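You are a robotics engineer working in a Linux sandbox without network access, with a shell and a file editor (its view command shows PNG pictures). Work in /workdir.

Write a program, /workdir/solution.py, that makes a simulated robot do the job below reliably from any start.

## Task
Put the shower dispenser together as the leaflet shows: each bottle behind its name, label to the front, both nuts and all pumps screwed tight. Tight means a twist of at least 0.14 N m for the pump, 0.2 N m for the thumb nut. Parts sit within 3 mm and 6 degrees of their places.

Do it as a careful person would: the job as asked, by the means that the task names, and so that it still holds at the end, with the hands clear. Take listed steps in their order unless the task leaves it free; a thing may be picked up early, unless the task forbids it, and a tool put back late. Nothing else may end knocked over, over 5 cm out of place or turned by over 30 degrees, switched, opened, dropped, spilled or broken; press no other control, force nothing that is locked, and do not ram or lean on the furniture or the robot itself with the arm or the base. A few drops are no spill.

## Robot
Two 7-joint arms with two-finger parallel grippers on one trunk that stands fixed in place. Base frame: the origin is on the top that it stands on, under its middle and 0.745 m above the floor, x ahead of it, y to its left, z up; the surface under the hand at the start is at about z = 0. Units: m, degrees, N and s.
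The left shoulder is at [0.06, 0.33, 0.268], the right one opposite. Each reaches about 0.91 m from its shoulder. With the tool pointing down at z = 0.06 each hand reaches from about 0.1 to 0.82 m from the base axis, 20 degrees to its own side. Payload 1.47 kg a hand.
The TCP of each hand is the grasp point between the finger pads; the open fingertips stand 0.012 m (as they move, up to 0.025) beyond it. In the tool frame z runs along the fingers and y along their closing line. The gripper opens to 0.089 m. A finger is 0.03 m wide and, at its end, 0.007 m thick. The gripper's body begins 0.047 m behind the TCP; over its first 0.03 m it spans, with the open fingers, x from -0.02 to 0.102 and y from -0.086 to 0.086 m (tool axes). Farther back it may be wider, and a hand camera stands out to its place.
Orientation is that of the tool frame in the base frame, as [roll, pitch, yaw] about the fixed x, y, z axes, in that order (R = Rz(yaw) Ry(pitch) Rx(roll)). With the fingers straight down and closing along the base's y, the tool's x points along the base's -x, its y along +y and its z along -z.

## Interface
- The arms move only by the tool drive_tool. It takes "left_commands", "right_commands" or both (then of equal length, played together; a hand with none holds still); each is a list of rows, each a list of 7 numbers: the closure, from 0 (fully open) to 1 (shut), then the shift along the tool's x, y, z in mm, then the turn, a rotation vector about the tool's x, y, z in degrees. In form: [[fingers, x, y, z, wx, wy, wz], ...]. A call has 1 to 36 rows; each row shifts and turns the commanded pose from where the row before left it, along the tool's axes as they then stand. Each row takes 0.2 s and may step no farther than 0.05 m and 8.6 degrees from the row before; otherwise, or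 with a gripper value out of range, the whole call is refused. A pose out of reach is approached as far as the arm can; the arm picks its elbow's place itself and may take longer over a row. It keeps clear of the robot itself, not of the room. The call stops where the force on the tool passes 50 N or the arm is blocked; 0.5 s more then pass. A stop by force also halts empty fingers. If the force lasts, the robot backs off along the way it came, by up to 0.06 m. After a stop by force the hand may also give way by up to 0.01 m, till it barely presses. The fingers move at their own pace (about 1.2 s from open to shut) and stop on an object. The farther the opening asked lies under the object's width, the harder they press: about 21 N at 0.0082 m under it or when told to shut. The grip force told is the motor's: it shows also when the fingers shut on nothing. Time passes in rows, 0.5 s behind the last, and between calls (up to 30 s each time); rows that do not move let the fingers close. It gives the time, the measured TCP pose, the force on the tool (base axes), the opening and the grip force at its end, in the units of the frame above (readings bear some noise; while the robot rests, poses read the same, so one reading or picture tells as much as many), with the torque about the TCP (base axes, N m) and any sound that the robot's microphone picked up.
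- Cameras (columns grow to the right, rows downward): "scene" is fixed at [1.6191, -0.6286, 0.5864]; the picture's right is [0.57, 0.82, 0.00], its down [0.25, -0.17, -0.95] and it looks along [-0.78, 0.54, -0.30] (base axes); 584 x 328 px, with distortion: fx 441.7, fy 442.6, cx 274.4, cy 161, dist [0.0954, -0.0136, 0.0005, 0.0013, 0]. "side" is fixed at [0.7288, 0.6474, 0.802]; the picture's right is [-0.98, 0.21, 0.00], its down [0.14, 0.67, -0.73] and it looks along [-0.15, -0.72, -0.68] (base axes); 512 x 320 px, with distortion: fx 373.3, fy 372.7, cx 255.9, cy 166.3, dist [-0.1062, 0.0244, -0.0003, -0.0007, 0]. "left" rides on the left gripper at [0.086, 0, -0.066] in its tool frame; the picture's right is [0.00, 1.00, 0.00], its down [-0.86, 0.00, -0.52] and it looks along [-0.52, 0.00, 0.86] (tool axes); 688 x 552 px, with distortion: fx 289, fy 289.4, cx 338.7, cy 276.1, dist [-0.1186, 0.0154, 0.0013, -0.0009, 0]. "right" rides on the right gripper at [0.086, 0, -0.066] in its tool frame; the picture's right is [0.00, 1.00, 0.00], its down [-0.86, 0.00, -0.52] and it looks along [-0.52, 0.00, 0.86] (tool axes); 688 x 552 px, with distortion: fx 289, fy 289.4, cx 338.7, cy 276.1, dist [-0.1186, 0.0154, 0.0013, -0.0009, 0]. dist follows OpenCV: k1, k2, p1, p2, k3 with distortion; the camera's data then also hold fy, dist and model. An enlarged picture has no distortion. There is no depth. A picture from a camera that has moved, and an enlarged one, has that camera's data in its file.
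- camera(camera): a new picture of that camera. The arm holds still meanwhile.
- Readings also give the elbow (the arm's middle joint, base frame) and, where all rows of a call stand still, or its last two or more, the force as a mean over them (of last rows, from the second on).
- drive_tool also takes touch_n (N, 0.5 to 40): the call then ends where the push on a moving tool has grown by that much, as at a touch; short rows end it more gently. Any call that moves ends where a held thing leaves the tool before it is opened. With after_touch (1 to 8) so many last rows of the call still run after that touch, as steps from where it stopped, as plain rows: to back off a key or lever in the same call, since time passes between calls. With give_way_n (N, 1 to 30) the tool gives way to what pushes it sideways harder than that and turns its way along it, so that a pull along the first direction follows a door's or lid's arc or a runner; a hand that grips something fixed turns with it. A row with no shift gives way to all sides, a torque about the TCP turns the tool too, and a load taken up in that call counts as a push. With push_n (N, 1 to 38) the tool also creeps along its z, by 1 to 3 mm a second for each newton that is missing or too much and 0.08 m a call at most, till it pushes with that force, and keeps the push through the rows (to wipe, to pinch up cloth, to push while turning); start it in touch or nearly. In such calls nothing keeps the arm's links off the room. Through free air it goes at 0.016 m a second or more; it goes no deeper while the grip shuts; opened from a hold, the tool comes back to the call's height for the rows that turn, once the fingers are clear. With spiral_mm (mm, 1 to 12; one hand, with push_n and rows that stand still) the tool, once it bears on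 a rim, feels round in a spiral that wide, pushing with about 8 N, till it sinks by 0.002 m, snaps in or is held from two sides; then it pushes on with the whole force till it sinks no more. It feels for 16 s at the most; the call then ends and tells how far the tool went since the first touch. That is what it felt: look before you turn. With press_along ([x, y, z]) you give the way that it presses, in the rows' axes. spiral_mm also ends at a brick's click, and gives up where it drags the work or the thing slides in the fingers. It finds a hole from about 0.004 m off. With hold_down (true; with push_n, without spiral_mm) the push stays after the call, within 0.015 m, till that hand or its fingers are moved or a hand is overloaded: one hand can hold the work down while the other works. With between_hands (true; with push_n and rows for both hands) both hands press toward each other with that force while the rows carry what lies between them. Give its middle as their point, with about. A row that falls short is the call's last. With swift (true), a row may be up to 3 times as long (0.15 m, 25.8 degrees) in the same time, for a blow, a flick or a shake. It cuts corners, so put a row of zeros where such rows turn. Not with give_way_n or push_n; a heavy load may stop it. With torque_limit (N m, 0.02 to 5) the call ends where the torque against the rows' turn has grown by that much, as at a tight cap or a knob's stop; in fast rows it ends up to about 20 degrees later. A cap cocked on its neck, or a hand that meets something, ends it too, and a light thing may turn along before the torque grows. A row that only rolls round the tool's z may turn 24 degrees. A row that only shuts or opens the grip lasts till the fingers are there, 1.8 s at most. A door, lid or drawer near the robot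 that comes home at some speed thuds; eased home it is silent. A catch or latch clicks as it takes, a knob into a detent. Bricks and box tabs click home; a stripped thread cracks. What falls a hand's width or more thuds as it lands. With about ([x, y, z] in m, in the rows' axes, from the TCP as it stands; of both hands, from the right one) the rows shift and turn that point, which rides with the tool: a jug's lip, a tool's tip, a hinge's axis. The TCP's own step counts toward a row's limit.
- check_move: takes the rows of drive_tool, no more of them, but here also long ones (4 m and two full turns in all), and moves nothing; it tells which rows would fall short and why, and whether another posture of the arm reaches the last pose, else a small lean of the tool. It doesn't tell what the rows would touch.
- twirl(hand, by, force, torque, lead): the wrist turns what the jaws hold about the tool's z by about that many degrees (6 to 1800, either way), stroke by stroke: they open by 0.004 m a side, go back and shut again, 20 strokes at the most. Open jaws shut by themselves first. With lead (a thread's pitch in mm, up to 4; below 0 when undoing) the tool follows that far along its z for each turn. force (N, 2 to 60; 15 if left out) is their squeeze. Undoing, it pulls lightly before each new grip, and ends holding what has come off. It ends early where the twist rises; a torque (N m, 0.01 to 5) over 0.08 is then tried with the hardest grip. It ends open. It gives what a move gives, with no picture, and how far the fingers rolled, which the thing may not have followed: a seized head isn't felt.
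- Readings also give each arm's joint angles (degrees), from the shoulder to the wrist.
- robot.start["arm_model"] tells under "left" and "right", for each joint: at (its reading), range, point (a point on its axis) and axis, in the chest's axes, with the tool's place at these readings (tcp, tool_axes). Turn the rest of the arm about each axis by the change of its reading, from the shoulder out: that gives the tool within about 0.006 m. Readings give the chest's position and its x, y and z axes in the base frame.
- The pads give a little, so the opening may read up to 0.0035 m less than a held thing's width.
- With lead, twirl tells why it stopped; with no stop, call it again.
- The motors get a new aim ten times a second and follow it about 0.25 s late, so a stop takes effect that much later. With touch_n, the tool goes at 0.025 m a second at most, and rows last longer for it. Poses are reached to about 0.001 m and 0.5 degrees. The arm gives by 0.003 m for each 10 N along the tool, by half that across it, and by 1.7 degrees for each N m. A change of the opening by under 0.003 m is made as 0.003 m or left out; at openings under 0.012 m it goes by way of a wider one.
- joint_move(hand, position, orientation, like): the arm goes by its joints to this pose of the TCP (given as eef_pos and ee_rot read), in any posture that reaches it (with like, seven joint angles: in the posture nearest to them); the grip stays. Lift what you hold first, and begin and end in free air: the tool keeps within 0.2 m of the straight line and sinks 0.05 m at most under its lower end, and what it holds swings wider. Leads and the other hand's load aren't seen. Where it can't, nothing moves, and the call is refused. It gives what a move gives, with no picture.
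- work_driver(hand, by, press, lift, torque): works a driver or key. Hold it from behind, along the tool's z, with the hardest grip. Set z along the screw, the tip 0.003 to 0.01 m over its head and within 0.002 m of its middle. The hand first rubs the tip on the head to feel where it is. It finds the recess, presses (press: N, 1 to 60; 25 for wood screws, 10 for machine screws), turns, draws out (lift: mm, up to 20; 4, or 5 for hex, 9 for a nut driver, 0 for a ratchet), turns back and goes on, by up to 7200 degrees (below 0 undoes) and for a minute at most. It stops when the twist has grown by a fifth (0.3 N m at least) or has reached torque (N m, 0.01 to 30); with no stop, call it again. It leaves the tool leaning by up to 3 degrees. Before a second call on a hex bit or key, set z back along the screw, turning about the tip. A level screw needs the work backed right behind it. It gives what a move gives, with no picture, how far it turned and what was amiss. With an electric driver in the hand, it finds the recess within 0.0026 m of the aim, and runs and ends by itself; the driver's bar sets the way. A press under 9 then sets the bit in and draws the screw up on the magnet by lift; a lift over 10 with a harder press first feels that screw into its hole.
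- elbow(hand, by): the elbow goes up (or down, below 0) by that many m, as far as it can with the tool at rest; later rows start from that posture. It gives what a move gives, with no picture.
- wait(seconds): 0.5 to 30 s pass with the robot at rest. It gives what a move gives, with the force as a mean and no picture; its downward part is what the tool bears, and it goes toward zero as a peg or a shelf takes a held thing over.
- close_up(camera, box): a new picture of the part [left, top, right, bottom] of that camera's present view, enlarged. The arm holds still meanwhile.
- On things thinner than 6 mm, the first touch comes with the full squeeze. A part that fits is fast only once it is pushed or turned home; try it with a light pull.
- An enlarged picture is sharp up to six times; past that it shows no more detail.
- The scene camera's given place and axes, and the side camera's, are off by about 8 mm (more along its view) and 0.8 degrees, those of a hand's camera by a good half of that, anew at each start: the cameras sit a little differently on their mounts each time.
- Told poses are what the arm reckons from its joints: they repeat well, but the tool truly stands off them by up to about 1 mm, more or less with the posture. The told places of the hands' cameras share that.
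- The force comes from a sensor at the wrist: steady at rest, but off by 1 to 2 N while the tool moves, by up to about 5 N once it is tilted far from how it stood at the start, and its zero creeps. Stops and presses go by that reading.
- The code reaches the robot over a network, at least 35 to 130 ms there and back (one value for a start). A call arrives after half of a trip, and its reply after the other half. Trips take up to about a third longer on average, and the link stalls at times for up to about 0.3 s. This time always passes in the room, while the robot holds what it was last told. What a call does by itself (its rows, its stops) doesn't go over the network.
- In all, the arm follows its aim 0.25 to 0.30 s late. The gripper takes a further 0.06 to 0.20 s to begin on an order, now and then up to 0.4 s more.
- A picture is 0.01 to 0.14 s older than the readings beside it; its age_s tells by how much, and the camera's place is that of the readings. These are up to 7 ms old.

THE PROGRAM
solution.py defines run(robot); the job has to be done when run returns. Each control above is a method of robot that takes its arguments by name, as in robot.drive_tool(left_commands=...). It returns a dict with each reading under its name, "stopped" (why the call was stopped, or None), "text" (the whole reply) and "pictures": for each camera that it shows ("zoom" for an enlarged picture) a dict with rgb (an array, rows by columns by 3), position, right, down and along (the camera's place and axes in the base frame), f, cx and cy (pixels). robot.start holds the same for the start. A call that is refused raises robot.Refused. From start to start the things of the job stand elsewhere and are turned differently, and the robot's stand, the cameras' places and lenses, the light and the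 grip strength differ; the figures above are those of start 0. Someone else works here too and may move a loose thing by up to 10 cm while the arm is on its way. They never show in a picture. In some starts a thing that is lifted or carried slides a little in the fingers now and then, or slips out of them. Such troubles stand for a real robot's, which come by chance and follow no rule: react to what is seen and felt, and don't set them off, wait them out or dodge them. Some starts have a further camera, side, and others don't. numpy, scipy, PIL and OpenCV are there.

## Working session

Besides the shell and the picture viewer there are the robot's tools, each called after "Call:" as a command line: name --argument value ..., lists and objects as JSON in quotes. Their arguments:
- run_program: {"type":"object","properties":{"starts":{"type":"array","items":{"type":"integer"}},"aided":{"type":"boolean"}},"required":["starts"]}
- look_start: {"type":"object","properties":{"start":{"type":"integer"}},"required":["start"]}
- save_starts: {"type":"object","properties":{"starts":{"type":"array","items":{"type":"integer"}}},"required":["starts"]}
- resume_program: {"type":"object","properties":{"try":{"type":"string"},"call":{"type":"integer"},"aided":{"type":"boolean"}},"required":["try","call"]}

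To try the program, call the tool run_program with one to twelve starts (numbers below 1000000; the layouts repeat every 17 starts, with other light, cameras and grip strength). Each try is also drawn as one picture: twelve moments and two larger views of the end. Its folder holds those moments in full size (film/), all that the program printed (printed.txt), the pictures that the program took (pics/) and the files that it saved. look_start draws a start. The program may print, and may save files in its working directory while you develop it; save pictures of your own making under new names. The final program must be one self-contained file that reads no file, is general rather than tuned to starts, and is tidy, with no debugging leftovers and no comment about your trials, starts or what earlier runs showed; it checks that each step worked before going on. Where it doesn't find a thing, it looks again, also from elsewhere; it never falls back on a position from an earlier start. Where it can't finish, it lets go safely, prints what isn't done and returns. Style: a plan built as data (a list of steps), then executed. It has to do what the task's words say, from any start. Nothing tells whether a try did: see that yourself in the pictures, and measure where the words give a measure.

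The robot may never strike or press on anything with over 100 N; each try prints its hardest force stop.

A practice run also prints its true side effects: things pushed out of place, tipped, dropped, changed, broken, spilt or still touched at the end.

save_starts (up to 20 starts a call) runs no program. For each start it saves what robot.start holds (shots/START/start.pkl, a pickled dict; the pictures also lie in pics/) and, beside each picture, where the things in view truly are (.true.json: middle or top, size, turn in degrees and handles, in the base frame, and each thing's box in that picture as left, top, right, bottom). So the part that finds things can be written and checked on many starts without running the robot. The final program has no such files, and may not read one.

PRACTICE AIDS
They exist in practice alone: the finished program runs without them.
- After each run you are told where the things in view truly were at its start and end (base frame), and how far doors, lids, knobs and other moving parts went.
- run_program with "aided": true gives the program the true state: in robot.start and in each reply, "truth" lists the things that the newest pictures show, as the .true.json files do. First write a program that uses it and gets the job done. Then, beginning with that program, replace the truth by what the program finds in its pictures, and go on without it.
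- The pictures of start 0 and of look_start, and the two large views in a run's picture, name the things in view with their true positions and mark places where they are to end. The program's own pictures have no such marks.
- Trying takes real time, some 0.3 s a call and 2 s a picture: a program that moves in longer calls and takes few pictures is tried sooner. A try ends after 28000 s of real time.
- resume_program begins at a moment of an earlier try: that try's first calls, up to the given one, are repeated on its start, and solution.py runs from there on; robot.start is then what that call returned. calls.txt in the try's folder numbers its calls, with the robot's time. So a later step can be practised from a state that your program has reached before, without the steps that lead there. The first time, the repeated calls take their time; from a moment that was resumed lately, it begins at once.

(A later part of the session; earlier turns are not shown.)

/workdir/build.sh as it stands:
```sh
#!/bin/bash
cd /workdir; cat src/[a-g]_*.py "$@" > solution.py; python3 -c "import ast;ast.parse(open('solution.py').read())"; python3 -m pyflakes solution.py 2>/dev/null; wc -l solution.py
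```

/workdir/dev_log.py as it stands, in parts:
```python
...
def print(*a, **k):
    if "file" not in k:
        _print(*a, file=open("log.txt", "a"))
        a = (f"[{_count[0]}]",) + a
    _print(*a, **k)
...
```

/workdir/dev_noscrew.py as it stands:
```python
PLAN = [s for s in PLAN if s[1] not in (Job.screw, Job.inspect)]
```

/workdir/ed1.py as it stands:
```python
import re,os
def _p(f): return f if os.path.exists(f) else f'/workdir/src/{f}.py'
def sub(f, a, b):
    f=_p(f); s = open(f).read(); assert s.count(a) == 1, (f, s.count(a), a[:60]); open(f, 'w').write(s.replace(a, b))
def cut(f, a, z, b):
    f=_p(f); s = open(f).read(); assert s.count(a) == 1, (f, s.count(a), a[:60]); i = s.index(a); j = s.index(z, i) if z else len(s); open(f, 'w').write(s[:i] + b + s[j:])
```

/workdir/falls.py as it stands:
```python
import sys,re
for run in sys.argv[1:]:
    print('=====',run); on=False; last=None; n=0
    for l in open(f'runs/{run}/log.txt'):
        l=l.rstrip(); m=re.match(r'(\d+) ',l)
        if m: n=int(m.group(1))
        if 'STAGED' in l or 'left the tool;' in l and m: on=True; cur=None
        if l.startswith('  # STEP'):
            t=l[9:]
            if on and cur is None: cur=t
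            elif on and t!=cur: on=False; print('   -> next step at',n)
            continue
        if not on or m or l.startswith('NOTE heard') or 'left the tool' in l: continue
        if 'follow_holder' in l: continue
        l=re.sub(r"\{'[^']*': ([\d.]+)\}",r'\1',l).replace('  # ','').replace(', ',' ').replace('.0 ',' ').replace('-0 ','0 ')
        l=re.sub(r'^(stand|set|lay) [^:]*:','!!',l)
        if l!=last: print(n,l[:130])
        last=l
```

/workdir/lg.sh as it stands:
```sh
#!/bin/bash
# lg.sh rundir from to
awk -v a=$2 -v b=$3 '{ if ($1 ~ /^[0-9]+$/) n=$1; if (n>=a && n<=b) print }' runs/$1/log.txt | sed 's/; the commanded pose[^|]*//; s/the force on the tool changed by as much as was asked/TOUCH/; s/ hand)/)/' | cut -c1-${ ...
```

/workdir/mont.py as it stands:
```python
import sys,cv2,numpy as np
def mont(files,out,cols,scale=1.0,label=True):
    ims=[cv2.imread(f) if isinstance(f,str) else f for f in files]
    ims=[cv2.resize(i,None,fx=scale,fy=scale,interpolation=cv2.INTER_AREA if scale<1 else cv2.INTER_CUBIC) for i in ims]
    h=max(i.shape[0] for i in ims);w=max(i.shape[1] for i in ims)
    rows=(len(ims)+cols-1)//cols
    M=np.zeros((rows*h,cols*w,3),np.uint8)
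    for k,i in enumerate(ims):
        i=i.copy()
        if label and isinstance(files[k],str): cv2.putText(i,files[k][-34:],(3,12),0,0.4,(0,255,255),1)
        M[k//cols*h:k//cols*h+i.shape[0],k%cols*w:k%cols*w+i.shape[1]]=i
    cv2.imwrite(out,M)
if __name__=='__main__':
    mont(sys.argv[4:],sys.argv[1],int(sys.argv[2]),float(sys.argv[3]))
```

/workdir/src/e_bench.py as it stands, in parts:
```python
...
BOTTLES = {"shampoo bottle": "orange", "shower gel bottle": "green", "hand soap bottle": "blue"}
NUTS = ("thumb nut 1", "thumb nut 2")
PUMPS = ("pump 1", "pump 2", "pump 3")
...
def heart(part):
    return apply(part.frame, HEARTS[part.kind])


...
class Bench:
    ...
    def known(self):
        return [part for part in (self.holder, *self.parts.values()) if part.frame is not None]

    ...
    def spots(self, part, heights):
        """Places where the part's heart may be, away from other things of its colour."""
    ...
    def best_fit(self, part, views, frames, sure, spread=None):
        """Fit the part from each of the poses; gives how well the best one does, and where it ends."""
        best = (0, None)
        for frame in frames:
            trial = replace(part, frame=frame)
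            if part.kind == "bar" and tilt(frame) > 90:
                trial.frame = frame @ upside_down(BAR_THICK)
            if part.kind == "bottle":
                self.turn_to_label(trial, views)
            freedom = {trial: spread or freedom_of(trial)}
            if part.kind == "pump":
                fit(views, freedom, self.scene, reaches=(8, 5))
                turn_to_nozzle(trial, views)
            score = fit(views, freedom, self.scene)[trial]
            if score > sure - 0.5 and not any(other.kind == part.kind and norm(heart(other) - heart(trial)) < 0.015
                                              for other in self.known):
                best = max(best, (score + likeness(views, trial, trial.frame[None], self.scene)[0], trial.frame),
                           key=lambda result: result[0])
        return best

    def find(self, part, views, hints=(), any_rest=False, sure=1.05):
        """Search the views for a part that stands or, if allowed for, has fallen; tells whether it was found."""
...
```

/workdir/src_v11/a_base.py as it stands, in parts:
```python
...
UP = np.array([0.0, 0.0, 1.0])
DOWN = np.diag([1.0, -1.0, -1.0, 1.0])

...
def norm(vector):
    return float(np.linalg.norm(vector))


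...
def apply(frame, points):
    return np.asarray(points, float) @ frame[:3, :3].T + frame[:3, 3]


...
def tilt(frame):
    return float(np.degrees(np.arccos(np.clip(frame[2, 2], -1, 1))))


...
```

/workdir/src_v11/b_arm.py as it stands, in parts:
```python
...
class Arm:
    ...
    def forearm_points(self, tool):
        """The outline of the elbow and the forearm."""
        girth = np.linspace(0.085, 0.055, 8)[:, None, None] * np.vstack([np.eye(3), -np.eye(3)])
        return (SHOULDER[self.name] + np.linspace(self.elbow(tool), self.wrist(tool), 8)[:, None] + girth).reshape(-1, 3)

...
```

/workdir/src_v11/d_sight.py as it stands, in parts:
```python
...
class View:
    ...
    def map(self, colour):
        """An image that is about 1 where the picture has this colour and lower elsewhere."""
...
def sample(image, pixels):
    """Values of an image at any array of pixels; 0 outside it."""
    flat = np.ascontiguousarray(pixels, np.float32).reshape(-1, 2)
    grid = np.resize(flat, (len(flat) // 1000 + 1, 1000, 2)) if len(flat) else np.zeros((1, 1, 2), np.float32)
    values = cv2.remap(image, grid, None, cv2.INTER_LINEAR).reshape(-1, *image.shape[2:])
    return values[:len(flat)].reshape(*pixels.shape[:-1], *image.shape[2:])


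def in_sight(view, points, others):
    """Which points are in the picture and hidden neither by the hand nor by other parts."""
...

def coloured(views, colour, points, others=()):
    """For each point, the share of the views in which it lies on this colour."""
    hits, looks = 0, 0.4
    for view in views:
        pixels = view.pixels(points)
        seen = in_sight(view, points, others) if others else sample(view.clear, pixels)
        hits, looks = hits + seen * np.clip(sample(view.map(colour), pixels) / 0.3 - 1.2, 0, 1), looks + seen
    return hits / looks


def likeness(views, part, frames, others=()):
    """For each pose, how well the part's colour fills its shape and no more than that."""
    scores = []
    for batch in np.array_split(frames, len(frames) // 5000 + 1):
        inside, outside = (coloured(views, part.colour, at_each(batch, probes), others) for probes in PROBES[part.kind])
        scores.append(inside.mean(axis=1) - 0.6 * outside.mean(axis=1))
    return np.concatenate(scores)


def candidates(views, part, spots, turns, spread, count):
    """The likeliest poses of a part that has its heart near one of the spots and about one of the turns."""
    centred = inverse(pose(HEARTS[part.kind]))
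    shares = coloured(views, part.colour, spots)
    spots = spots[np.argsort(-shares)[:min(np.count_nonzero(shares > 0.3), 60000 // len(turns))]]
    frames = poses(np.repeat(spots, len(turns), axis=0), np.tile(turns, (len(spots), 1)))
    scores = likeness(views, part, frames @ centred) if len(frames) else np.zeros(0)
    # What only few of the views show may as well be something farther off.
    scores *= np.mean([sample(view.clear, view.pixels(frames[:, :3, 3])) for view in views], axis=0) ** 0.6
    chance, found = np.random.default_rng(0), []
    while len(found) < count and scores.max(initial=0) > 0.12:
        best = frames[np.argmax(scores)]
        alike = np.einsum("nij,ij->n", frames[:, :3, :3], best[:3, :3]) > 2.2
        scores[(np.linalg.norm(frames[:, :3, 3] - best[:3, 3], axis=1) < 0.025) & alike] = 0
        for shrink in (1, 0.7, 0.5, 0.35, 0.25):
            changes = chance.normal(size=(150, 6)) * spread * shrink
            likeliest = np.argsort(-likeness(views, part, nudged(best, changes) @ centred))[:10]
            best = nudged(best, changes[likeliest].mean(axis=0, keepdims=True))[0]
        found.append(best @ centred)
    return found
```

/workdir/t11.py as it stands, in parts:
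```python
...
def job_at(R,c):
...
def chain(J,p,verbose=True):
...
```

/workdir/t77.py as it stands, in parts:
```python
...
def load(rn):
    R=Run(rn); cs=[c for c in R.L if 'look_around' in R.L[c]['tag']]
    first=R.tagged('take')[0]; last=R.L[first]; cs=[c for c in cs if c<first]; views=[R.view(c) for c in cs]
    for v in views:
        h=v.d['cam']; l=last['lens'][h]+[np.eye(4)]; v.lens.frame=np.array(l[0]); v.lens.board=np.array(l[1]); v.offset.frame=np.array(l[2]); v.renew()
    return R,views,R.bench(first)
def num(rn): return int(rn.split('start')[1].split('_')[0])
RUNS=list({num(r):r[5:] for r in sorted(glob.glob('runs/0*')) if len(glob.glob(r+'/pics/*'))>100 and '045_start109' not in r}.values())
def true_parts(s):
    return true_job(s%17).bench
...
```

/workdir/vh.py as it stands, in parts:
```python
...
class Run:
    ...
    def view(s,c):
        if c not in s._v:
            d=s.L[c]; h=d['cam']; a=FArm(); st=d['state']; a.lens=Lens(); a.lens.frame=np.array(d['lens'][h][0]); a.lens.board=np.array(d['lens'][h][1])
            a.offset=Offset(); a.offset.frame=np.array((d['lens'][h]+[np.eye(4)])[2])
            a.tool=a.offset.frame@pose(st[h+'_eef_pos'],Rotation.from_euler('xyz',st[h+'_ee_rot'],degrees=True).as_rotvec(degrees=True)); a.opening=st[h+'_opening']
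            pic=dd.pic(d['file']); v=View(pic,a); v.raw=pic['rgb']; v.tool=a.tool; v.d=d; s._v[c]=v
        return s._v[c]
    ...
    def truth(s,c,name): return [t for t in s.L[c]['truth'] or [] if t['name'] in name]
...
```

Call:
run_program --starts '[11,29,48,56,131,122]' --aided true

```text
start 11: the program ran to its end; ended at 761 s after 318 calls; force stops 0; side effects: none; picture: runs/049_start11/film.png
truly, at the start (base frame, m): shampoo bottle middle [0.542, -0.249, 0.075], turned 98.0 degrees; shower gel bottle middle [0.47, -0.18, 0.075], turned 82.0 degrees; hand soap bottle middle [0.666, -0.307, 0.075], turned 111.0 degrees; locking bar middle [0.655, 0.02, 0.024], turned 90.0 degrees; pump middle [0.635, 0.297, 0.091], turned -180.0 degrees; pump middle [0.56, 0.297, 0.091], turned -180.0 degrees; pump middle [0.485, 0.297, 0.091], turned -180.0 degrees; thumb nut middle [0.65, 0.21, 0.017], turned 90.0 degrees; thumb nut middle [0.57, 0.21, 0.017], turned 90.0 degrees; shower dispenser leaflet middle [0.259, 0.072, 0.133], turned 99.0 degrees; dispenser holder middle [0.515, 0.02, 0.077], turned 90.0 degrees; beige work board middle [0.56, 0.02, 0.061], turned 90.0 degrees
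truly, at the end (base frame, m): shampoo bottle middle [0.516, -0.05, 0.087], turned 90.0 degrees; shower gel bottle middle [0.515, 0.019, 0.087], turned 90.0 degrees; hand soap bottle middle [0.515, 0.09, 0.087], turned 90.0 degrees; locking bar middle [0.515, 0.02, 0.129], turned 90.0 degrees; pump middle [0.635, 0.297, 0.091], turned -180.0 degrees; pump middle [0.56, 0.297, 0.091], turned -180.0 degrees; pump middle [0.485, 0.297, 0.091], turned -180.0 degrees; thumb nut middle [0.515, -0.102, 0.14], turned 78.0 degrees; thumb nut middle [0.515, 0.142, 0.14], turned 113.0 degrees; shower dispenser leaflet middle [0.259, 0.072, 0.133], turned 99.0 degrees
[278] NUT thumb nut 1 [79.0, (0.2, 79.0), (0.25, 79.0), (0.3, 78.0), (0.4, 78.0), (0.5, 78.0)]
[314] NUT thumb nut 2 [114.0, (0.2, 114.0), (0.25, 113.0), (0.3, 113.0), (0.4, 113.0), (0.5, 113.0)]
[318] The dispenser is put together.
[318] real time 1863 cpu 75 turned [2257, 2272]

start 29: the program ran to its end; ended at 696 s after 310 calls; force stops 0; side effects: none; picture: runs/049_start29/film.png
truly, at the start (base frame, m): shampoo bottle middle [0.281, -0.181, 0.075], turned 78.0 degrees; shower gel bottle middle [0.243, -0.052, 0.075], turned 43.0 degrees; hand soap bottle middle [0.286, -0.28, 0.075], turned 49.0 degrees; locking bar middle [0.513, -0.06, 0.024], turned 45.0 degrees; pump middle [0.695, 0.15, 0.091], turned 135.0 degrees; pump middle [0.642, 0.203, 0.091], turned 135.0 degrees; pump middle [0.588, 0.256, 0.091], turned 135.0 degrees; thumb nut middle [0.643, 0.078, 0.017], turned 45.0 degrees; thumb nut middle [0.587, 0.134, 0.017], turned 45.0 degrees; shower dispenser leaflet middle [0.305, 0.327, 0.133], turned 42.0 degrees; dispenser holder middle [0.414, 0.039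, 0.077], turned 45.0 degrees; beige work board middle [0.445, 0.007, 0.061], turned 45.0 degrees
truly, at the end (base frame, m): shampoo bottle middle [0.364, -0.011, 0.087], turned 45.0 degrees; shower gel bottle middle [0.414, 0.039, 0.087], turned 45.0 degrees; hand soap bottle middle [0.463, 0.088, 0.087], turned 44.0 degrees; locking bar middle [0.414, 0.04, 0.129], turned 45.0 degrees; pump middle [0.695, 0.15, 0.091], turned 135.0 degrees; pump middle [0.642, 0.203, 0.091], turned 135.0 degrees; pump middle [0.589, 0.256, 0.091], turned 135.0 degrees; thumb nut middle [0.5, 0.125, 0.14], turned 131.0 degrees; thumb nut middle [0.328, -0.047, 0.14], turned 80.0 degrees; shower dispenser leaflet middle [0.305, 0.327, 0.133], turned 42.0 degrees
[272] NUT thumb nut 1 [80.0, (0.2, 80.0), (0.25, 80.0), (0.3, 80.0), (0.4, 80.0), (0.5, 80.0)]
[308] NUT thumb nut 2 [132.0, (0.2, 131.0), (0.25, 131.0), (0.3, 131.0), (0.4, 131.0), (0.5, 131.0)]
[310] The dispenser is put together.
[310] real time 1843 cpu 82 turned [2276, 2254]

start 48: the program ran to its end; ended at 797 s after 356 calls; force stops 0; side effects: none; picture: runs/049_start48/film.png
truly, at the start (base frame, m): shampoo bottle middle [0.56, -0.288, 0.075], turned 96.0 degrees; shower gel bottle middle [0.47, -0.23, 0.075], turned 82.0 degrees; hand soap bottle middle [0.65, -0.346, 0.075], turned 94.0 degrees; locking bar middle [0.655, -0.03, 0.024], turned 90.0 degrees; pump middle [0.635, 0.247, 0.091], turned -180.0 degrees; pump middle [0.56, 0.247, 0.091], turned -180.0 degrees; pump middle [0.485, 0.247, 0.091], turned -180.0 degrees; thumb nut middle [0.65, 0.16, 0.017], turned 90.0 degrees; thumb nut middle [0.569, 0.142, 0.017], turned 69.0 degrees; shower dispenser leaflet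 middle [0.226, 0.042, 0.133], turned 95.0 degrees; dispenser holder middle [0.515, -0.03, 0.077], turned 90.0 degrees; beige work board middle [0.56, -0.03, 0.061], turned 90.0 degrees
truly, at the end (base frame, m): shampoo bottle middle [0.514, -0.1, 0.087], turned 90.0 degrees; shower gel bottle middle [0.515, -0.03, 0.087], turned 90.0 degrees; hand soap bottle middle [0.515, 0.04, 0.087], turned 90.0 degrees; locking bar middle [0.515, -0.029, 0.129], turned 90.0 degrees; pump middle [0.635, 0.247, 0.091], turned -180.0 degrees; pump middle [0.56, 0.247, 0.091], turned -180.0 degrees; pump middle [0.485, 0.247, 0.091], turned -180.0 degrees; thumb nut middle [0.515, 0.092, 0.14], turned 101.0 degrees; thumb nut middle [0.515, -0.152, 0.14], turned 75.0 degrees; shower dispenser leaflet middle [0.226, 0.042, 0.133], turned 95.0 degrees
[118] set thumb nut 1 on its thread: the thumb nut 1 is not where it was seen
[316] NUT thumb nut 1 [76.0, (0.2, 76.0), (0.25, 76.0), (0.3, 75.0), (0.4, 75.0), (0.5, 75.0)]
[352] NUT thumb nut 2 [102.0, (0.2, 102.0), (0.25, 102.0), (0.3, 102.0), (0.4, 101.0), (0.5, 101.0)]
[356] The dispenser is put together.
[356] real time 1950 cpu 85 turned [2275, 2280]

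start 56: the program ran to its end; ended at 736 s after 310 calls; force stops 0; side effects: none; picture: runs/049_start56/film.png
truly, at the start (base frame, m): shampoo bottle middle [0.574, -0.177, 0.075], turned 158.0 degrees; shower gel bottle middle [0.47, -0.13, 0.075], turned 82.0 degrees; hand soap bottle middle [0.658, -0.232, 0.075], turned 104.0 degrees; locking bar middle [0.655, 0.07, 0.024], turned 90.0 degrees; pump middle [0.635, 0.347, 0.091], turned -180.0 degrees; pump middle [0.56, 0.347, 0.091], turned -180.0 degrees; pump middle [0.485, 0.347, 0.091], turned -180.0 degrees; thumb nut middle [0.65, 0.26, 0.017], turned 90.0 degrees; thumb nut middle [0.57, 0.26, 0.017], turned 90.0 degrees; shower dispenser leaflet middle [0.261, 0.136, 0.133], turned 94.0 degrees; dispenser holder middle [0.515, 0.07, 0.077], turned 90.0 degrees; beige work board middle [0.56, 0.07, 0.061], turned 90.0 degrees
truly, at the end (base frame, m): shampoo bottle middle [0.514, 0.0, 0.087], turned 90.0 degrees; shower gel bottle middle [0.514, 0.071, 0.087], turned 91.0 degrees; hand soap bottle middle [0.514, 0.14, 0.087], turned 90.0 degrees; locking bar middle [0.515, 0.07, 0.129], turned 90.0 degrees; pump middle [0.635, 0.347, 0.091], turned 180.0 degrees; pump middle [0.56, 0.347, 0.091], turned 180.0 degrees; pump middle [0.485, 0.347, 0.091], turned 180.0 degrees; thumb nut middle [0.515, -0.052, 0.14], turned 81.0 degrees; thumb nut middle [0.515, 0.192, 0.14], turned 151.0 degrees; shower dispenser leaflet middle [0.261, 0.136, 0.133], turned 94.0 degrees
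[272] NUT thumb nut 1 [82.0, (0.2, 82.0), (0.25, 81.0), (0.3, 81.0), (0.4, 81.0), (0.5, 81.0)]
[308] NUT thumb nut 2 [151.0, (0.2, 151.0), (0.25, 151.0), (0.3, 151.0), (0.4, 151.0), (0.5, 151.0)]
[310] The dispenser is put together.
[310] real time 1914 cpu 79 turned [2237, 2264]

start 131: the program ran to its end; ended at 1044 s after 493 calls; force stops 0; side effects: none; picture: runs/049_start131/film.png
truly, at the start (base frame, m): shampoo bottle middle [0.281, -0.181, 0.075], turned 78.0 degrees; shower gel bottle middle [0.243, -0.052, 0.075], turned 43.0 degrees; hand soap bottle middle [0.286, -0.28, 0.075], turned 49.0 degrees; locking bar middle [0.513, -0.06, 0.024], turned 45.0 degrees; pump middle [0.695, 0.15, 0.091], turned 135.0 degrees; pump middle [0.642, 0.203, 0.091], turned 135.0 degrees; pump middle [0.588, 0.256, 0.091], turned 135.0 degrees; thumb nut middle [0.643, 0.078, 0.017], turned 45.0 degrees; thumb nut middle [0.587, 0.134, 0.017], turned 45.0 degrees; shower dispenser leaflet middle [0.305, 0.327, 0.133], turned 42.0 degrees; dispenser holder middle [0.414, 0.039, 0.077], turned 45.0 degrees; beige work board middle [0.445, 0.007, 0.061], turned 45.0 degrees
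truly, at the end (base frame, m): shampoo bottle middle [0.364, -0.01, 0.087], turned 44.0 degrees; shower gel bottle middle [0.414, 0.038, 0.087], turned 45.0 degrees; hand soap bottle middle [0.464, 0.089, 0.087], turned 45.0 degrees; locking bar middle [0.414, 0.04, 0.129], turned 45.0 degrees; pump middle [0.695, 0.15, 0.091], turned 135.0 degrees; pump middle [0.642, 0.203, 0.091], turned 135.0 degrees; pump middle [0.589, 0.256, 0.091], turned 135.0 degrees; thumb nut middle [0.328, -0.047, 0.14], turned 91.0 degrees; thumb nut middle [0.5, 0.125, 0.14], turned 34.0 degrees; shower dispenser leaflet middle [0.305, 0.327, 0.133], turned 42.0 degrees
[64] stand the shampoo bottle behind its name: the right hand did not arrive (stopped in row 4 (right hand): the held thing left the tool; the commanded pose is now the measured one)
[146] set thumb nut 1 on its thread: the fingers did not close on the thumb nut 1
[248] set thumb nut 2 on its thread: the left hand did not arrive (stopped in row 5 (left hand): the held thing left the tool; the commanded pose is now the measured one)
[285] set thumb nut 2 on its thread: the left hand did not arrive (stopped in row 4 (left hand): the held thing left the tool; the commanded pose is now the measured one)
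[455] NUT thumb nut 1 [92.0, (0.2, 92.0), (0.25, 92.0), (0.3, 92.0), (0.4, 91.0), (0.5, 91.0)]
[491] NUT thumb nut 2 [35.0, (0.2, 35.0), (0.25, 35.0), (0.3, 34.0), (0.4, 34.0), (0.5, 34.0)]
[493] The dispenser is put together.
[493] real time 2555 cpu 118 turned [2270, 2242]

start 122: the program ran to its end; ended at 915 s after 441 calls; force stops 0; side effects: none; picture: runs/049_start122/film.png
truly, at the start (base frame, m): shampoo bottle middle [0.56, -0.288, 0.075], turned 96.0 degrees; shower gel bottle middle [0.483, -0.245, 0.075], turned -31.0 degrees; hand soap bottle middle [0.637, -0.327, 0.075], turned -9.0 degrees; locking bar middle [0.655, -0.03, 0.024], turned 90.0 degrees; pump middle [0.635, 0.247, 0.091], turned -180.0 degrees; pump middle [0.56, 0.247, 0.091], turned -180.0 degrees; pump middle [0.485, 0.247, 0.091], turned -180.0 degrees; thumb nut middle [0.618, 0.149, 0.017], turned -155.0 degrees; thumb nut middle [0.57, 0.16, 0.017], turned 90.0 degrees; dispenser holder middle [0.515, -0.03, 0.077], turned 90.0 degrees; red t-shirt middle [0.54, 0.786, 0.028], its own corners (two of the hem, then the upper outer ends) [[0.603, 0.768, 0.002], [0.574, 0.855, 0.002], [0.544, 0.882, 0.001], [0.584, 0.704, 0.001]], the middle of its top edge [0.44, 0.807, 0.002], 20% lying open; shower dispenser leaflet middle [0.22, -0.016, 0.133], turned 84.0 degrees; beige work board middle [0.56, -0.03, 0.061], turned 90.0 degrees
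truly, at the end (base frame, m): shampoo bottle middle [0.514, -0.099, 0.087], turned 90.0 degrees; shower gel bottle middle [0.515, -0.03, 0.087], turned 91.0 degrees; hand soap bottle middle [0.515, 0.04, 0.087], turned 90.0 degrees; locking bar middle [0.515, -0.03, 0.129], turned 90.0 degrees; pump middle [0.635, 0.247, 0.091], turned 180.0 degrees; pump middle [0.56, 0.247, 0.091], turned 180.0 degrees; pump middle [0.485, 0.247, 0.091], turned 180.0 degrees; thumb nut middle [0.515, -0.152, 0.14], turned 114.0 degrees; thumb nut middle [0.515, 0.092, 0.14], turned 105.0 degrees
[93] NOTE heard: thud | stopped in row 16 (right hand): the held thing left the tool; the commanded pose is now the measured one
[93] stand the hand soap bottle behind its name: the right hand did not arrive (stopped in row 16 (right hand): the held thing left the tool; the commanded pose is now the measured one)
[193] stand the hand soap bottle behind its name: the right hand did not arrive (stopped in row 4 (right hand): the held thing left the tool; the commanded pose is now the measured one)
[401] NUT thumb nut 1 [115.0, (0.2, 115.0), (0.25, 115.0), (0.3, 114.0), (0.4, 114.0), (0.5, 114.0)]
[437] NUT thumb nut 2 [106.0, (0.2, 106.0), (0.25, 106.0), (0.3, 106.0), (0.4, 105.0), (0.5, 105.0)]
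[441] The dispenser is put together.
[441] real time 2197 cpu 100 turned [2255, 2251]
```

```bash
cd /workdir; for r in runs/049_start11 runs/049_start131; do grep " twirl " $r/log.txt | sed 's/\[[^]]*\] \[[^]]*\] F.*j \[[^]]*\]//' | cut -c1-300; done; cat runs/049_*/log.txt | grep " twirl " | sed "s/.*'torque': \([0-9.]*\).*j \[[^]]*\]/\1/; s/rolled [0-9.-]*/rolled N/" | cut -c1-200 | sort | uniq -c | head -30
```

```text
247 594 r twirl 0 {'by': 40.0, 'force': 60.0, 'torque': 0.2, 'lead': 1.0}  fingers rolled: 1.0 | strokes: 2 | stopped: the twist at the wrist rose to the torque asked for
254 614 r twirl 0 {'by': 40.0, 'force': 60.0, 'torque': 0.25, 'lead': 1.0}  fingers rolled: 10.0 | strokes: 2 | stopped: the twist at the wrist rose to the torque asked for
261 629 r twirl 0 {'by': 40.0, 'force': 60.0, 'torque': 0.3, 'lead': 1.0}  fingers rolled: 40.0 | strokes: 1
268 644 r twirl 0 {'by': 40.0, 'force': 60.0, 'torque': 0.4, 'lead': 1.0}  fingers rolled: 40.0 | strokes: 1
275 658 r twirl 0 {'by': 40.0, 'force': 60.0, 'torque': 0.5, 'lead': 1.0}  fingers rolled: 40.0 | strokes: 1
283 681 l twirl 0 {'by': 40.0, 'force': 60.0, 'torque': 0.2, 'lead': 1.0}  fingers rolled: 1.0 | strokes: 2 | stopped: the twist at the wrist rose to the torque asked for
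290 705 l twirl 0 {'by': 40.0, 'force': 60.0, 'torque': 0.25, 'lead': 1.0}  fingers rolled: 40.0 | strokes: 2
297 720 l twirl 0 {'by': 40.0, 'force': 60.0, 'torque': 0.3, 'lead': 1.0}  fingers rolled: 40.0 | strokes: 1
304 735 l twirl 0 {'by': 40.0, 'force': 60.0, 'torque': 0.4, 'lead': 1.0}  fingers rolled: 40.0 | strokes: 1
311 750 l twirl 0 {'by': 40.0, 'force': 60.0, 'torque': 0.5, 'lead': 1.0}  fingers rolled: 40.0 | strokes: 1
424 870 l twirl 0 {'by': 40.0, 'force': 60.0, 'torque': 0.2, 'lead': 1.0}  fingers rolled: 1.0 | strokes: 2 | stopped: the twist at the wrist rose to the torque asked for
431 891 l twirl 0 {'by': 40.0, 'force': 60.0, 'torque': 0.25, 'lead': 1.0}  fingers rolled: 0.0 | strokes: 2 | stopped: the twist at the wrist rose to the torque asked for
438 913 l twirl 0 {'by': 40.0, 'force': 60.0, 'torque': 0.3, 'lead': 1.0}  fingers rolled: 40.0 | strokes: 2
445 928 l twirl 0 {'by': 40.0, 'force': 60.0, 'torque': 0.4, 'lead': 1.0}  fingers rolled: 40.0 | strokes: 1
452 943 l twirl 0 {'by': 40.0, 'force': 60.0, 'torque': 0.5, 'lead': 1.0}  fingers rolled: 40.0 | strokes: 1
460 965 l twirl 0 {'by': 40.0, 'force': 60.0, 'torque': 0.2, 'lead': 1.0}  fingers rolled: 1.0 | strokes: 2 | stopped: the twist at the wrist rose to the torque asked for
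467 986 l twirl 0 {'by': 40.0, 'force': 60.0, 'torque': 0.25, 'lead': 1.0}  fingers rolled: 1.0 | strokes: 2 | stopped: the twist at the wrist rose to the torque asked for
474 1008 l twirl 0 {'by': 40.0, 'force': 60.0, 'torque': 0.3, 'lead': 1.0}  fingers rolled: 40.0 | strokes: 2
481 1023 l twirl 0 {'by': 40.0, 'force': 60.0, 'torque': 0.4, 'lead': 1.0}  fingers rolled: 40.0 | strokes: 1
488 1038 l twirl 0 {'by': 40.0, 'force': 60.0, 'torque': 0.5, 'lead': 1.0}  fingers rolled: 40.0 | strokes: 1
      2 0.2 fingers rolled: 0.0 | strokes: 2 | stopped: the twist at the wrist rose to the torque asked for
      7 0.2 fingers rolled: 1.0 | strokes: 2 | stopped: the twist at the wrist rose to the torque asked for
      1 0.2 fingers rolled: 2.0 | strokes: 2 | stopped: the twist at the wrist rose to the torque asked for
      1 0.2 fingers rolled: 20.0 | strokes: 2 | stopped: the twist at the wrist rose to the torque asked for
      1 0.2 fingers rolled: 21.0 | strokes: 2 | stopped: the twist at the wrist rose to the torque asked for
      1 0.25 fingers rolled: 0.0 | strokes: 2 | stopped: the twist at the wrist rose to the torque asked for
      3 0.25 fingers rolled: 1.0 | strokes: 2 | stopped: the twist at the wrist rose to the torque asked for
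      1 0.25 fingers rolled: 10.0 | strokes: 2 | stopped: the twist at the wrist rose to the torque asked for
      1 0.25 fingers rolled: 17.0 | strokes: 2 | stopped: the twist at the wrist rose to the torque asked for
      1 0.25 fingers rolled: 21.0 | strokes: 2 | stopped: the twist at the wrist rose to the torque asked for
      1 0.25 fingers rolled: 40.0 | strokes: 1
      4 0.25 fingers rolled: 40.0 | strokes: 2
      2 0.3 fingers rolled: 1.0 | strokes: 2 | stopped: the twist at the wrist rose to the torque asked for
      1 0.3 fingers rolled: 17.0 | strokes: 2 | stopped: the twist at the wrist rose to the torque asked for
      5 0.3 fingers rolled: 40.0 | strokes: 1
      4 0.3 fingers rolled: 40.0 | strokes: 2
     12 0.4 fingers rolled: 40.0 | strokes: 1
     12 0.5 fingers rolled: 40.0 | strokes: 1
```

```bash
cd /workdir; ./build.sh; python falls.py 047_start95 | tail -22; python falls.py 049_start122 | head -40; ./lg.sh 049_start131 141 162 200 | grep -v " r joint\| l joint"
```

```text
2024 solution.py
275 !! the hand soap bottle is not to be found
286 find hand soap bottle False 0.33 None
296 find hand soap bottle False 0.19 None
305 find hand soap bottle False 0.16 None
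316 find hand soap bottle False 0.28 None
316 !! the hand soap bottle is not to be found
327 find hand soap bottle False 0.18 None
336 find hand soap bottle False 0.34 None
345 find hand soap bottle False 0.24 None
356 find hand soap bottle False 0.2 None
356 !! the hand soap bottle is not to be found
356 GAVE UP stand the hand soap bottle behind its name
358 Not done: stand the hand soap bottle behind its name; lay the locking bar over the necks; set thumb nut 1 on its thread; set thumb
358 end shampoo bottle [1 -70.2 12.3 0 0 0.4]
358 end shower gel bottle [0.9 0.6 12.4 0 0 0.1]
358 end locking bar [140.3 0.7 12 0 0 0.1]
358 end thumb nut 1 [73.2 193.5 0.4 0 0 5.5]
358 end thumb nut 2 [132.2 209.5 0.3 0 0 -10.2]
358 end pump 1 [-30 270.4 112.5 0 0 89.8]
358 end pump 2 [45.1 270.4 112.3 0 0 90.2]
358 end pump 3 [120.1 270.5 112.7 0 0 89.9]
358 real time 1016 cpu 195 turned []
===== 049_start122
105 find hand soap bottle True 0.9 ('at' [68.6 -139.1 25.1 -54.1 89.4 -89.3])
117 find hand soap bottle True 0.9 [-0.6 -1.1 0.2 0.1 -0.2 90.4]
117 recheck locking bar 0.98 0.98 [-0.1 -0.2 -0.2 0 0 0.1]
121 recheck hand soap bottle 0.91 0.91 [0.3 -0.6 -1.4 0.1 0.5 0.0]
127 in_fingers hand soap bottle None 0.88 [-1 -0.1 0.1 0 -0.1 0.1]
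142 find hand soap bottle True 0.92 ('at' [78.5 -149.6 25.3 45.1 81.6 -44.9])
154 find hand soap bottle True 0.94 [0.1 0.3 0.3 -0.1 -0.2 0.1]
159 recheck hand soap bottle 0.86 0.86 [-0.1 -0.4 -0.6 0.2 -0.1 -0.2]
169 in_fingers hand soap bottle None 0.1 [0.4 0.1 -0.1 0.1 0.1 -0.2]
185 find hand soap bottle True 0.96 ('at' [110.6 -199.9 -0.1 0 0 -29.9])
189 recheck hand soap bottle 0.96 0.96 [0.5 -0.3 0.1 0 0 -0.0]
206 find hand soap bottle True 0.96 ('at' [110.5 -200.3 -0.3 0 0 -29.7])
210 recheck hand soap bottle 0.81 0.81 [0.3 -0.5 0.2 0 0 0.3]
216 in_fingers hand soap bottle None 0.61 [-0.1 0.1 -1.1 -0.3 0.6 -1.1]
221 recheck hand soap bottle 0.95 0.95 [1 -0.2 1.3 0 0 0.4]
   -> next step at 221
142 338 l drive 8  [0.6433, 0.0781, 0.1109] [179.9, 0.0, -84.0] F [-0.5, 0.2, -0.5] M [-0.03, -0.06, 0.0] op 0.041 0.1 j [22, 2, -1, -60] 
143 camera left take<fit_part
  # recheck thumb nut 1 0.92 {'thumb nut 1': 0.92} [-0.4, 0.1, -0.0, 0.0, -0.0, -1.4]
144 339 l drive 2  [0.643, 0.0787, 0.1056] [-180.0, 0.0, -85.5] F [-0.2, 0.1, -0.1] M [-0.02, -0.01, 0.0] op 0.041 0.2 j [22, 2, -2, -61] 
145 343 l drive 15 {'touch_n': 5.0} [0.6435, 0.0788, 0.0357] [179.9, 0.0, -85.5] F [0.0, -0.1, -0.4] M [-0.01, 0.0, 0.01] op 0.041 0.0 j [22, 2, -2, -61] 
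146 344 l drive 1  [0.6434, 0.0788, 0.0353] [179.9, 0.0, -85.5] F [-0.1, -0.3, -0.4] M [0.02, 0.0, 0.01] op 0.0 14.4 j [22, 2, -2, -61] 
set thumb nut 1 on its thread: the fingers did not close on the thumb nut 1
147 345 l drive 1  [0.6434, 0.0788, 0.0353] [179.9, 0.0, -85.5] F [-0.2, -0.2, -0.3] M [0.01, -0.01, 0.01] op 0.014 0.2 j [22, 2, -2, -61] 
148 347 l drive 5  [0.6436, 0.0792, 0.0955] [179.9, 0.0, -85.5] F [-0.2, 0.1, -0.6] M [-0.03, -0.02, 0.0] op 0.014 0.1 j [21, 3, -2, -61] 
  # STEP set thumb nut 1 on its thread
149 350 l drive 9 {'swift': 1.0} [0.578, 0.0517, 0.3203] [179.9, -0.2, -163.0] F [-0.2, 0.1, -0.3] M [-0.03, -0.01, 0.0] op 0.0889 0.0 j [15, 18, -8, -130] 
150 camera left look_from<look_around
151 351 l drive 2 {'swift': 1.0} [0.578, 0.0518, 0.3201] [179.9, -0.2, -162.9] F [0.0, 0.2, -0.6] M [-0.03, 0.02, 0.0] op 0.0889 0.1 j [15, 18, -7, -130] 
153 camera left look_from<look_around
154 354 l drive 2 {'swift': 1.0} [0.6252, 0.0355, 0.3202] [-180.0, 0.0, -72.5] F [-0.2, 0.2, -0.6] M [-0.04, -0.01, 0.01] op 0.0889 0.1 j [27, 1, -1, -45] 
156 camera left look_from<look_around
157 358 l drive 2 {'swift': 1.0} [0.6614, 0.1204, 0.3201] [-179.9, 0.0, 25.8] F [-0.4, 0.1, -0.3] M [-0.03, -0.03, 0.0] op 0.0889 0.0 j [20, -2, 1, 45] 
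159 camera left look_from<look_around
  # find thumb nut 1 True {'thumb nut 1': 0.97} ('at', [87.5, 122.0, 0.0, -0.0, 0.0, 39.2])
160 364 l drive 3 {'swift': 1.0} [0.6176, 0.1433, 0.3199] [-179.8, 0.0, 116.2] F [-0.3, 0.2, -0.6] M [-0.05, -0.03, 0.0] op 0.0889 0.1 j [24, -7, 3, 133] 
162 camera left look_from<look_around
```

```bash
cd /workdir; cat > t86.py <<'E'
from t11 import *
from mont import mont
R=Run('047_start95'); cs=[k for k in R.L if 275<k<=286]; J=job_at(R,cs[-1]); B=J.bench; vs=[R.view(k) for k in cs]; p=B.parts['hand soap bottle']
print(cs,B.find(p,vs,[],True), [R.truth(c,'hand soap bottle') for c in cs][-1])
mont([v.raw[:,:,::-1] for v in vs],'v/u.png',2)
E
python t86.py
```

```text
[280, 282, 284, 286] False [{'name': 'hand soap bottle', 'centre': [0.312, -0.015, 0.051], 'size': [0.05, 0.05, 0.131], 'yaw': 52.0, 'tilt': 65, 'foot_top_z': [-0.001, 0.104]}]
```

View /workdir/v/u.png

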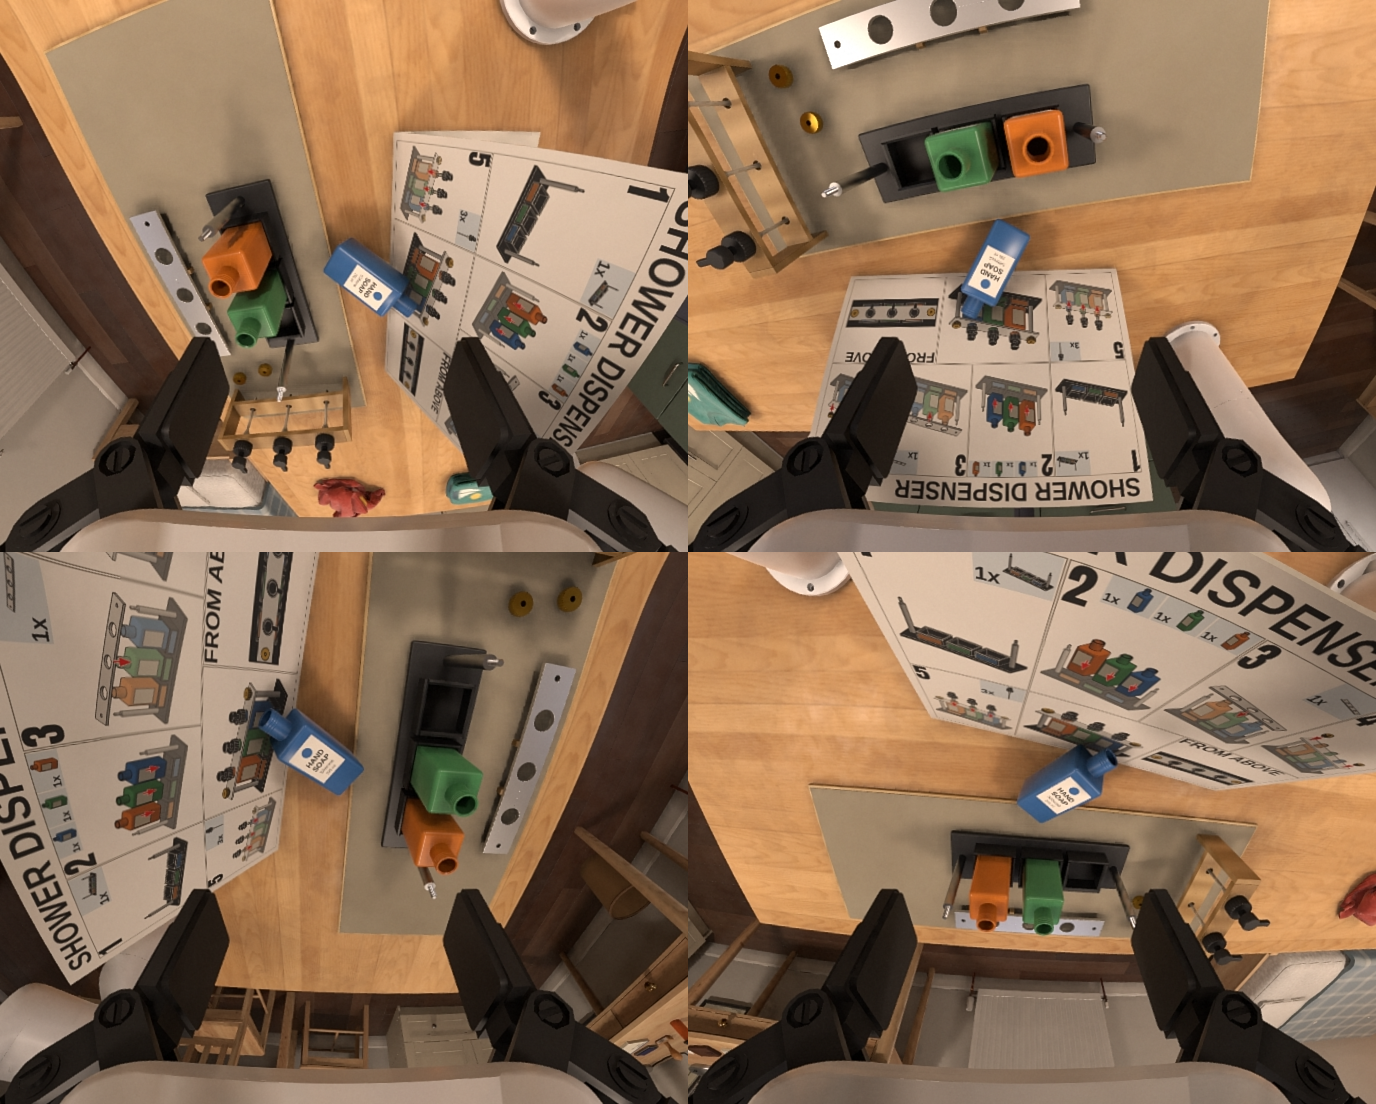

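```bash
cd /workdir; python - <<'E'
from ed1 import *
cut('d_sight','def coloured(','def likeness','''def coloured(views, colour, points, others=(), gap=1):
    """For each point, the share of the views in which it lies on this colour, or on a gap in it under so many pixels."""
    hits, looks = 0, 0.4
    for view in views:
        pixels, image = view.pixels(points), cv2.morphologyEx(view.map(colour), cv2.MORPH_CLOSE, np.ones((gap, gap)))
        seen = in_sight(view, points, others) if others else sample(view.clear, pixels)
        hits, looks = hits + seen * np.clip(sample(image, pixels) / 0.3 - 1.2, 0, 1), looks + seen
    return hits / looks


''')
sub('d_sight','''    shares = coloured(views, part.colour, spots)
''','''    if part.kind == "bottle":
        # Its label may cover its heart.
        shares = coloured(views, part.colour, spots[:, None] + 0.02 * SIX_WAYS, gap=37).mean(axis=1)
    else:
        shares = coloured(views, part.colour, spots)
''')
sub('a_base','''DOWN = np.diag''','''SIX_WAYS = np.vstack([np.eye(3), -np.eye(3)])
DOWN = np.diag''')
sub('b_arm','''[:, None, None] * np.vstack([np.eye(3), -np.eye(3)])''','''[:, None, None] * SIX_WAYS''')
E
cat > t86.py <<'E'
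from t11 import *
R=Run('047_start95')
for a,b in ((275,286),(286,296),(296,305),(305,316)):
    cs=[k for k in R.L if a<k<=b]; J=job_at(R,cs[-1]); B=J.bench; vs=[R.view(k) for k in cs]; p=B.parts['hand soap bottle']
    t0=time.process_time(); ok=B.find(p,vs,[],True); print(cs,ok,ok and (apply(p.frame,(0,0,.0655))*1000,tilt(p.frame)),time.process_time()-t0)
    if ok and a==275: chain(J,p)
E
sed -e "s/^cases=\[c for c in cases if 'pump'.*/cases=[c for c in cases if 'bottle' in c[1]]/" t82.py > t87.py
(python t86.py > /tmp/a0.txt 2>&1 & python t87.py > /tmp/a1.txt 2>&1; wait); cat /tmp/a0.txt /tmp/a1.txt
```

```text
[280, 282, 284, 286] True (array([312.6, -15.9,  50.8]), 63.43013331380943) 4.0340855090000005
    l cost 15.1 goal tilt 63 at [   2.8 -209.6] lean 33@-127->33@-91 spare 0.23 0.07 0.024 2 s
    r cost 1.0 goal tilt 0 at [ -50. -200.] lean 18@-31->45@160 spare 0.08 0.14 0.024 0 s
    final r cost 0.1 goal tilt 0 at [ 0. 70.] lean 0@-16->0@-86 spare 0.19 0.15
[289, 291, 293, 296] True (array([312.4, -15.6,  51.4]), 62.633963839402824) 3.9746733279999997
[299, 301, 303, 305] True (array([311.8, -14.4,  51.5]), 62.76746123750053) 3.817884276000001
[310, 312, 314, 316] True (array([308.5, -17. ,  48.3]), 59.36341929702048) 3.6854482740000023
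Counter({'show': 12, 'pump': 9, 'hand': 8, 'thum': 7, 'sham': 5})
043_start63 shower g 80 [0, 0, 0, 0, 0, 0]
043_start64 hand soa 88 [0, 0, 0, 0, 0, 0]
043_start66 shampoo  78 [0, 0, 0, 0, 0, 0]
043_start66 shower g 134 [0, 0, 0, 0, 0, 0]
043_start66 hand soa 256 [0, 0, 0, 0, 0, 0]
043_start67 shampoo  78 [0, 1, 0, 1, -1, 91]
043_start69 hand soa 92 [0, 0, 0, 0, 0, 0]
043_start77 shower g 97 [0, 0, 0, 0, 0, 0]
043_start78 shower g 122 [0, 0, 0, 0, 0, 0]
044_start66 hand soa 89 [0, 0, 0, 0, 0, 0]
044_start77 shampoo  94 [0, 0, 0, 0, 0, 0]
045_start102 shower g 73 [1, 0, 0, 0, 0, 88]
045_start103 shower g 133 [0, 0, 0, 0, 0, 0]
045_start104 hand soa 80 [0, 0, 0, 0, 0, 0]
045_start104 shampoo  111 [0, 0, 0, 0, 0, 0]
045_start104 shower g 172 [0, 0, 0, 0, 0, 0]
045_start107 hand soa 109 [0, 0, 0, 0, 0, 0]
045_start108 shower g 136 [0, 0, 0, 0, 0, 0]
045_start108 hand soa 311 [0, -1, 0, -1, 0, -1]
045_start116 shower g 75 [0, 0, 0, 0, 0, 0]
047_start87 shower g 78 [0, 0, 0, 0, 0, 0]
047_start95 shower g 75 [0, 0, 0, 0, 0, 0]
047_start96 shampoo  84 [0, 0, 0, 0, 0, 0]
047_start96 hand soa 222 [0, 0, 0, 0, 0, 0]
047_start99 shower g 79 [0, 0, 0, 0, 0, 0]
```

```bash
cd /workdir; cat > t88.py <<'E'
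from t77 import *
for rn in RUNS[int(sys.argv[1])::2]:
    R,views,B=load(rn); T=true_parts(num(rn)); out=[]
    if len(views)!=16: continue
    def chk(n,vs,hints=()):
        p=B.parts[n]
        if not B.find(p,vs,hints): return 'X'
        e=min((err(p.frame,q.frame) for q in T.parts.values() if q.colour==p.colour),key=lambda e:norm(e[:3]))
        return '.' if norm(e[:3])<4 and (p.kind!='pump' or abs(e[5])<5) else str(e.round().tolist())
    def clear():
        for p in B.parts.values(): p.frame=None
    clear(); out.append(''.join(chk(n,views[:8]) for n in PUMPS)); h=[p.frame for p in B.known[1:]]
    clear(); out.append(''.join(chk(n,views[8:12],h) for n in PUMPS))
    out.append(''.join(chk(n,views[12:16]) for n in BOTTLES))
    out.append(''.join(chk(n,views) for n in ('locking bar',*NUTS)))
    print(rn,num(rn)%17,*out,flush=True)
E
(python t88.py 0 > /tmp/a0.txt 2>&1 & python t88.py 1 > /tmp/a1.txt 2>&1; wait); cat /tmp/a0.txt /tmp/a1.txt | wc -l; cat /tmp/a0.txt /tmp/a1.txt | grep -v "\.\.\. \.\.\. \.\.\. \.\.\.$"
```

```text
Still running in the background as job /tmp/bash_jobs.1000/5fc295496ace (pid 10588).
```

```bash
cat /tmp/bash_jobs.1000/5fc295496ace/stdout; cd /workdir; cat dev_drop.py dev_nopump.py
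```

```text
56
036_start19 2 ..[1.0, 1.0, 0.0, -0.0, -0.0, 7.0] ... ... ...
045_start107 5 ..[1.0, 0.0, 1.0, -0.0, 0.0, 7.0] ... ... ...
046_start109 7 ..X ... ... ...
046_start113 11 ..X ... ... ...
047_start86 1 ..[0.0, 1.0, -0.0, 0.0, 0.0, 5.0] ... ... ...
048_start114 12 ..X ... ... ...
047_start87 2 ..[1.0, 0.0, -0.0, 0.0, 0.0, 6.0] ... ... ...
048_start134 15 ..X ... ... ...


# ==== dev only: stage falls by opening the fingers on the way
DROP = {"bottle": 0.25, "bar": 0.4, "nut": 0.4, "pump": 0.7}
_carry = Hands.carry; _dropped = set(); _rng = [None]
def _staged(self):
    grasp = self.grasp; arm = grasp.arm
    if _rng[0] is None: _rng[0] = np.random.default_rng(int(abs(arm.link.robot.start["left_eef_pos"][0] * 1e4 + arm.link.robot.start["right_eef_pos"][1] * 1e6)))
    if grasp.part.name in _dropped: return _carry(self)
    _dropped.add(grasp.part.name)
    if _rng[0].random() > DROP[grasp.part.kind]: return _carry(self)
    row = int(_rng[0].integers(2, 10)); calls = [0]; plain = arm.drive
    def drive(rows, **o):
        calls[0] += 1
        if calls[0] != 2: return plain(rows, **o)
        k = min(row, max(0, len(rows) - 3)); wide = float(1 - (HANDLES[grasp.part.kind].width + 0.008) / FULL_OPENING)
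        rows = np.array(rows[:k + 3], float)
        commands = [[1.0 if i < k else wide, *(r[:3] * 1000).tolist(), *r[3:].tolist()] for i, r in enumerate(rows)][-36:]
        arm.run("drive_tool", **{f"{arm.name}_commands": commands})
        del arm.drive
        arm.grip(HANDLES[grasp.part.kind].width + 0.012); arm.grip()
        print("STAGED FALL of", grasp.part.name, np.round(arm.position, 3).tolist())
        return "the held thing left the tool"
    arm.drive = drive
    try: return _carry(self)
    finally: arm.__dict__.pop("drive", None)
Hands.carry = _staged
ATTEMPTS = 7
_carry_out = carry_out
def carry_out(job, title, *a):
    ok = _carry_out(job, title, *a)
    if not ok: print("GAVE UP", title)
    return ok or not title.startswith(("find", "stand", "lay"))
DROP.update({"bottle": 0.6, "bar": 0.3, "nut": 0.95, "pump": 0})
PLAN = [s for s in PLAN if "pump" not in s[0]]
```

```bash
cd /workdir; rm -rf src_v11; cp -r src src_v11; ./build.sh dev_noscrew.py dev_drop.py dev_log.py
```

```text
2145 solution.py
```

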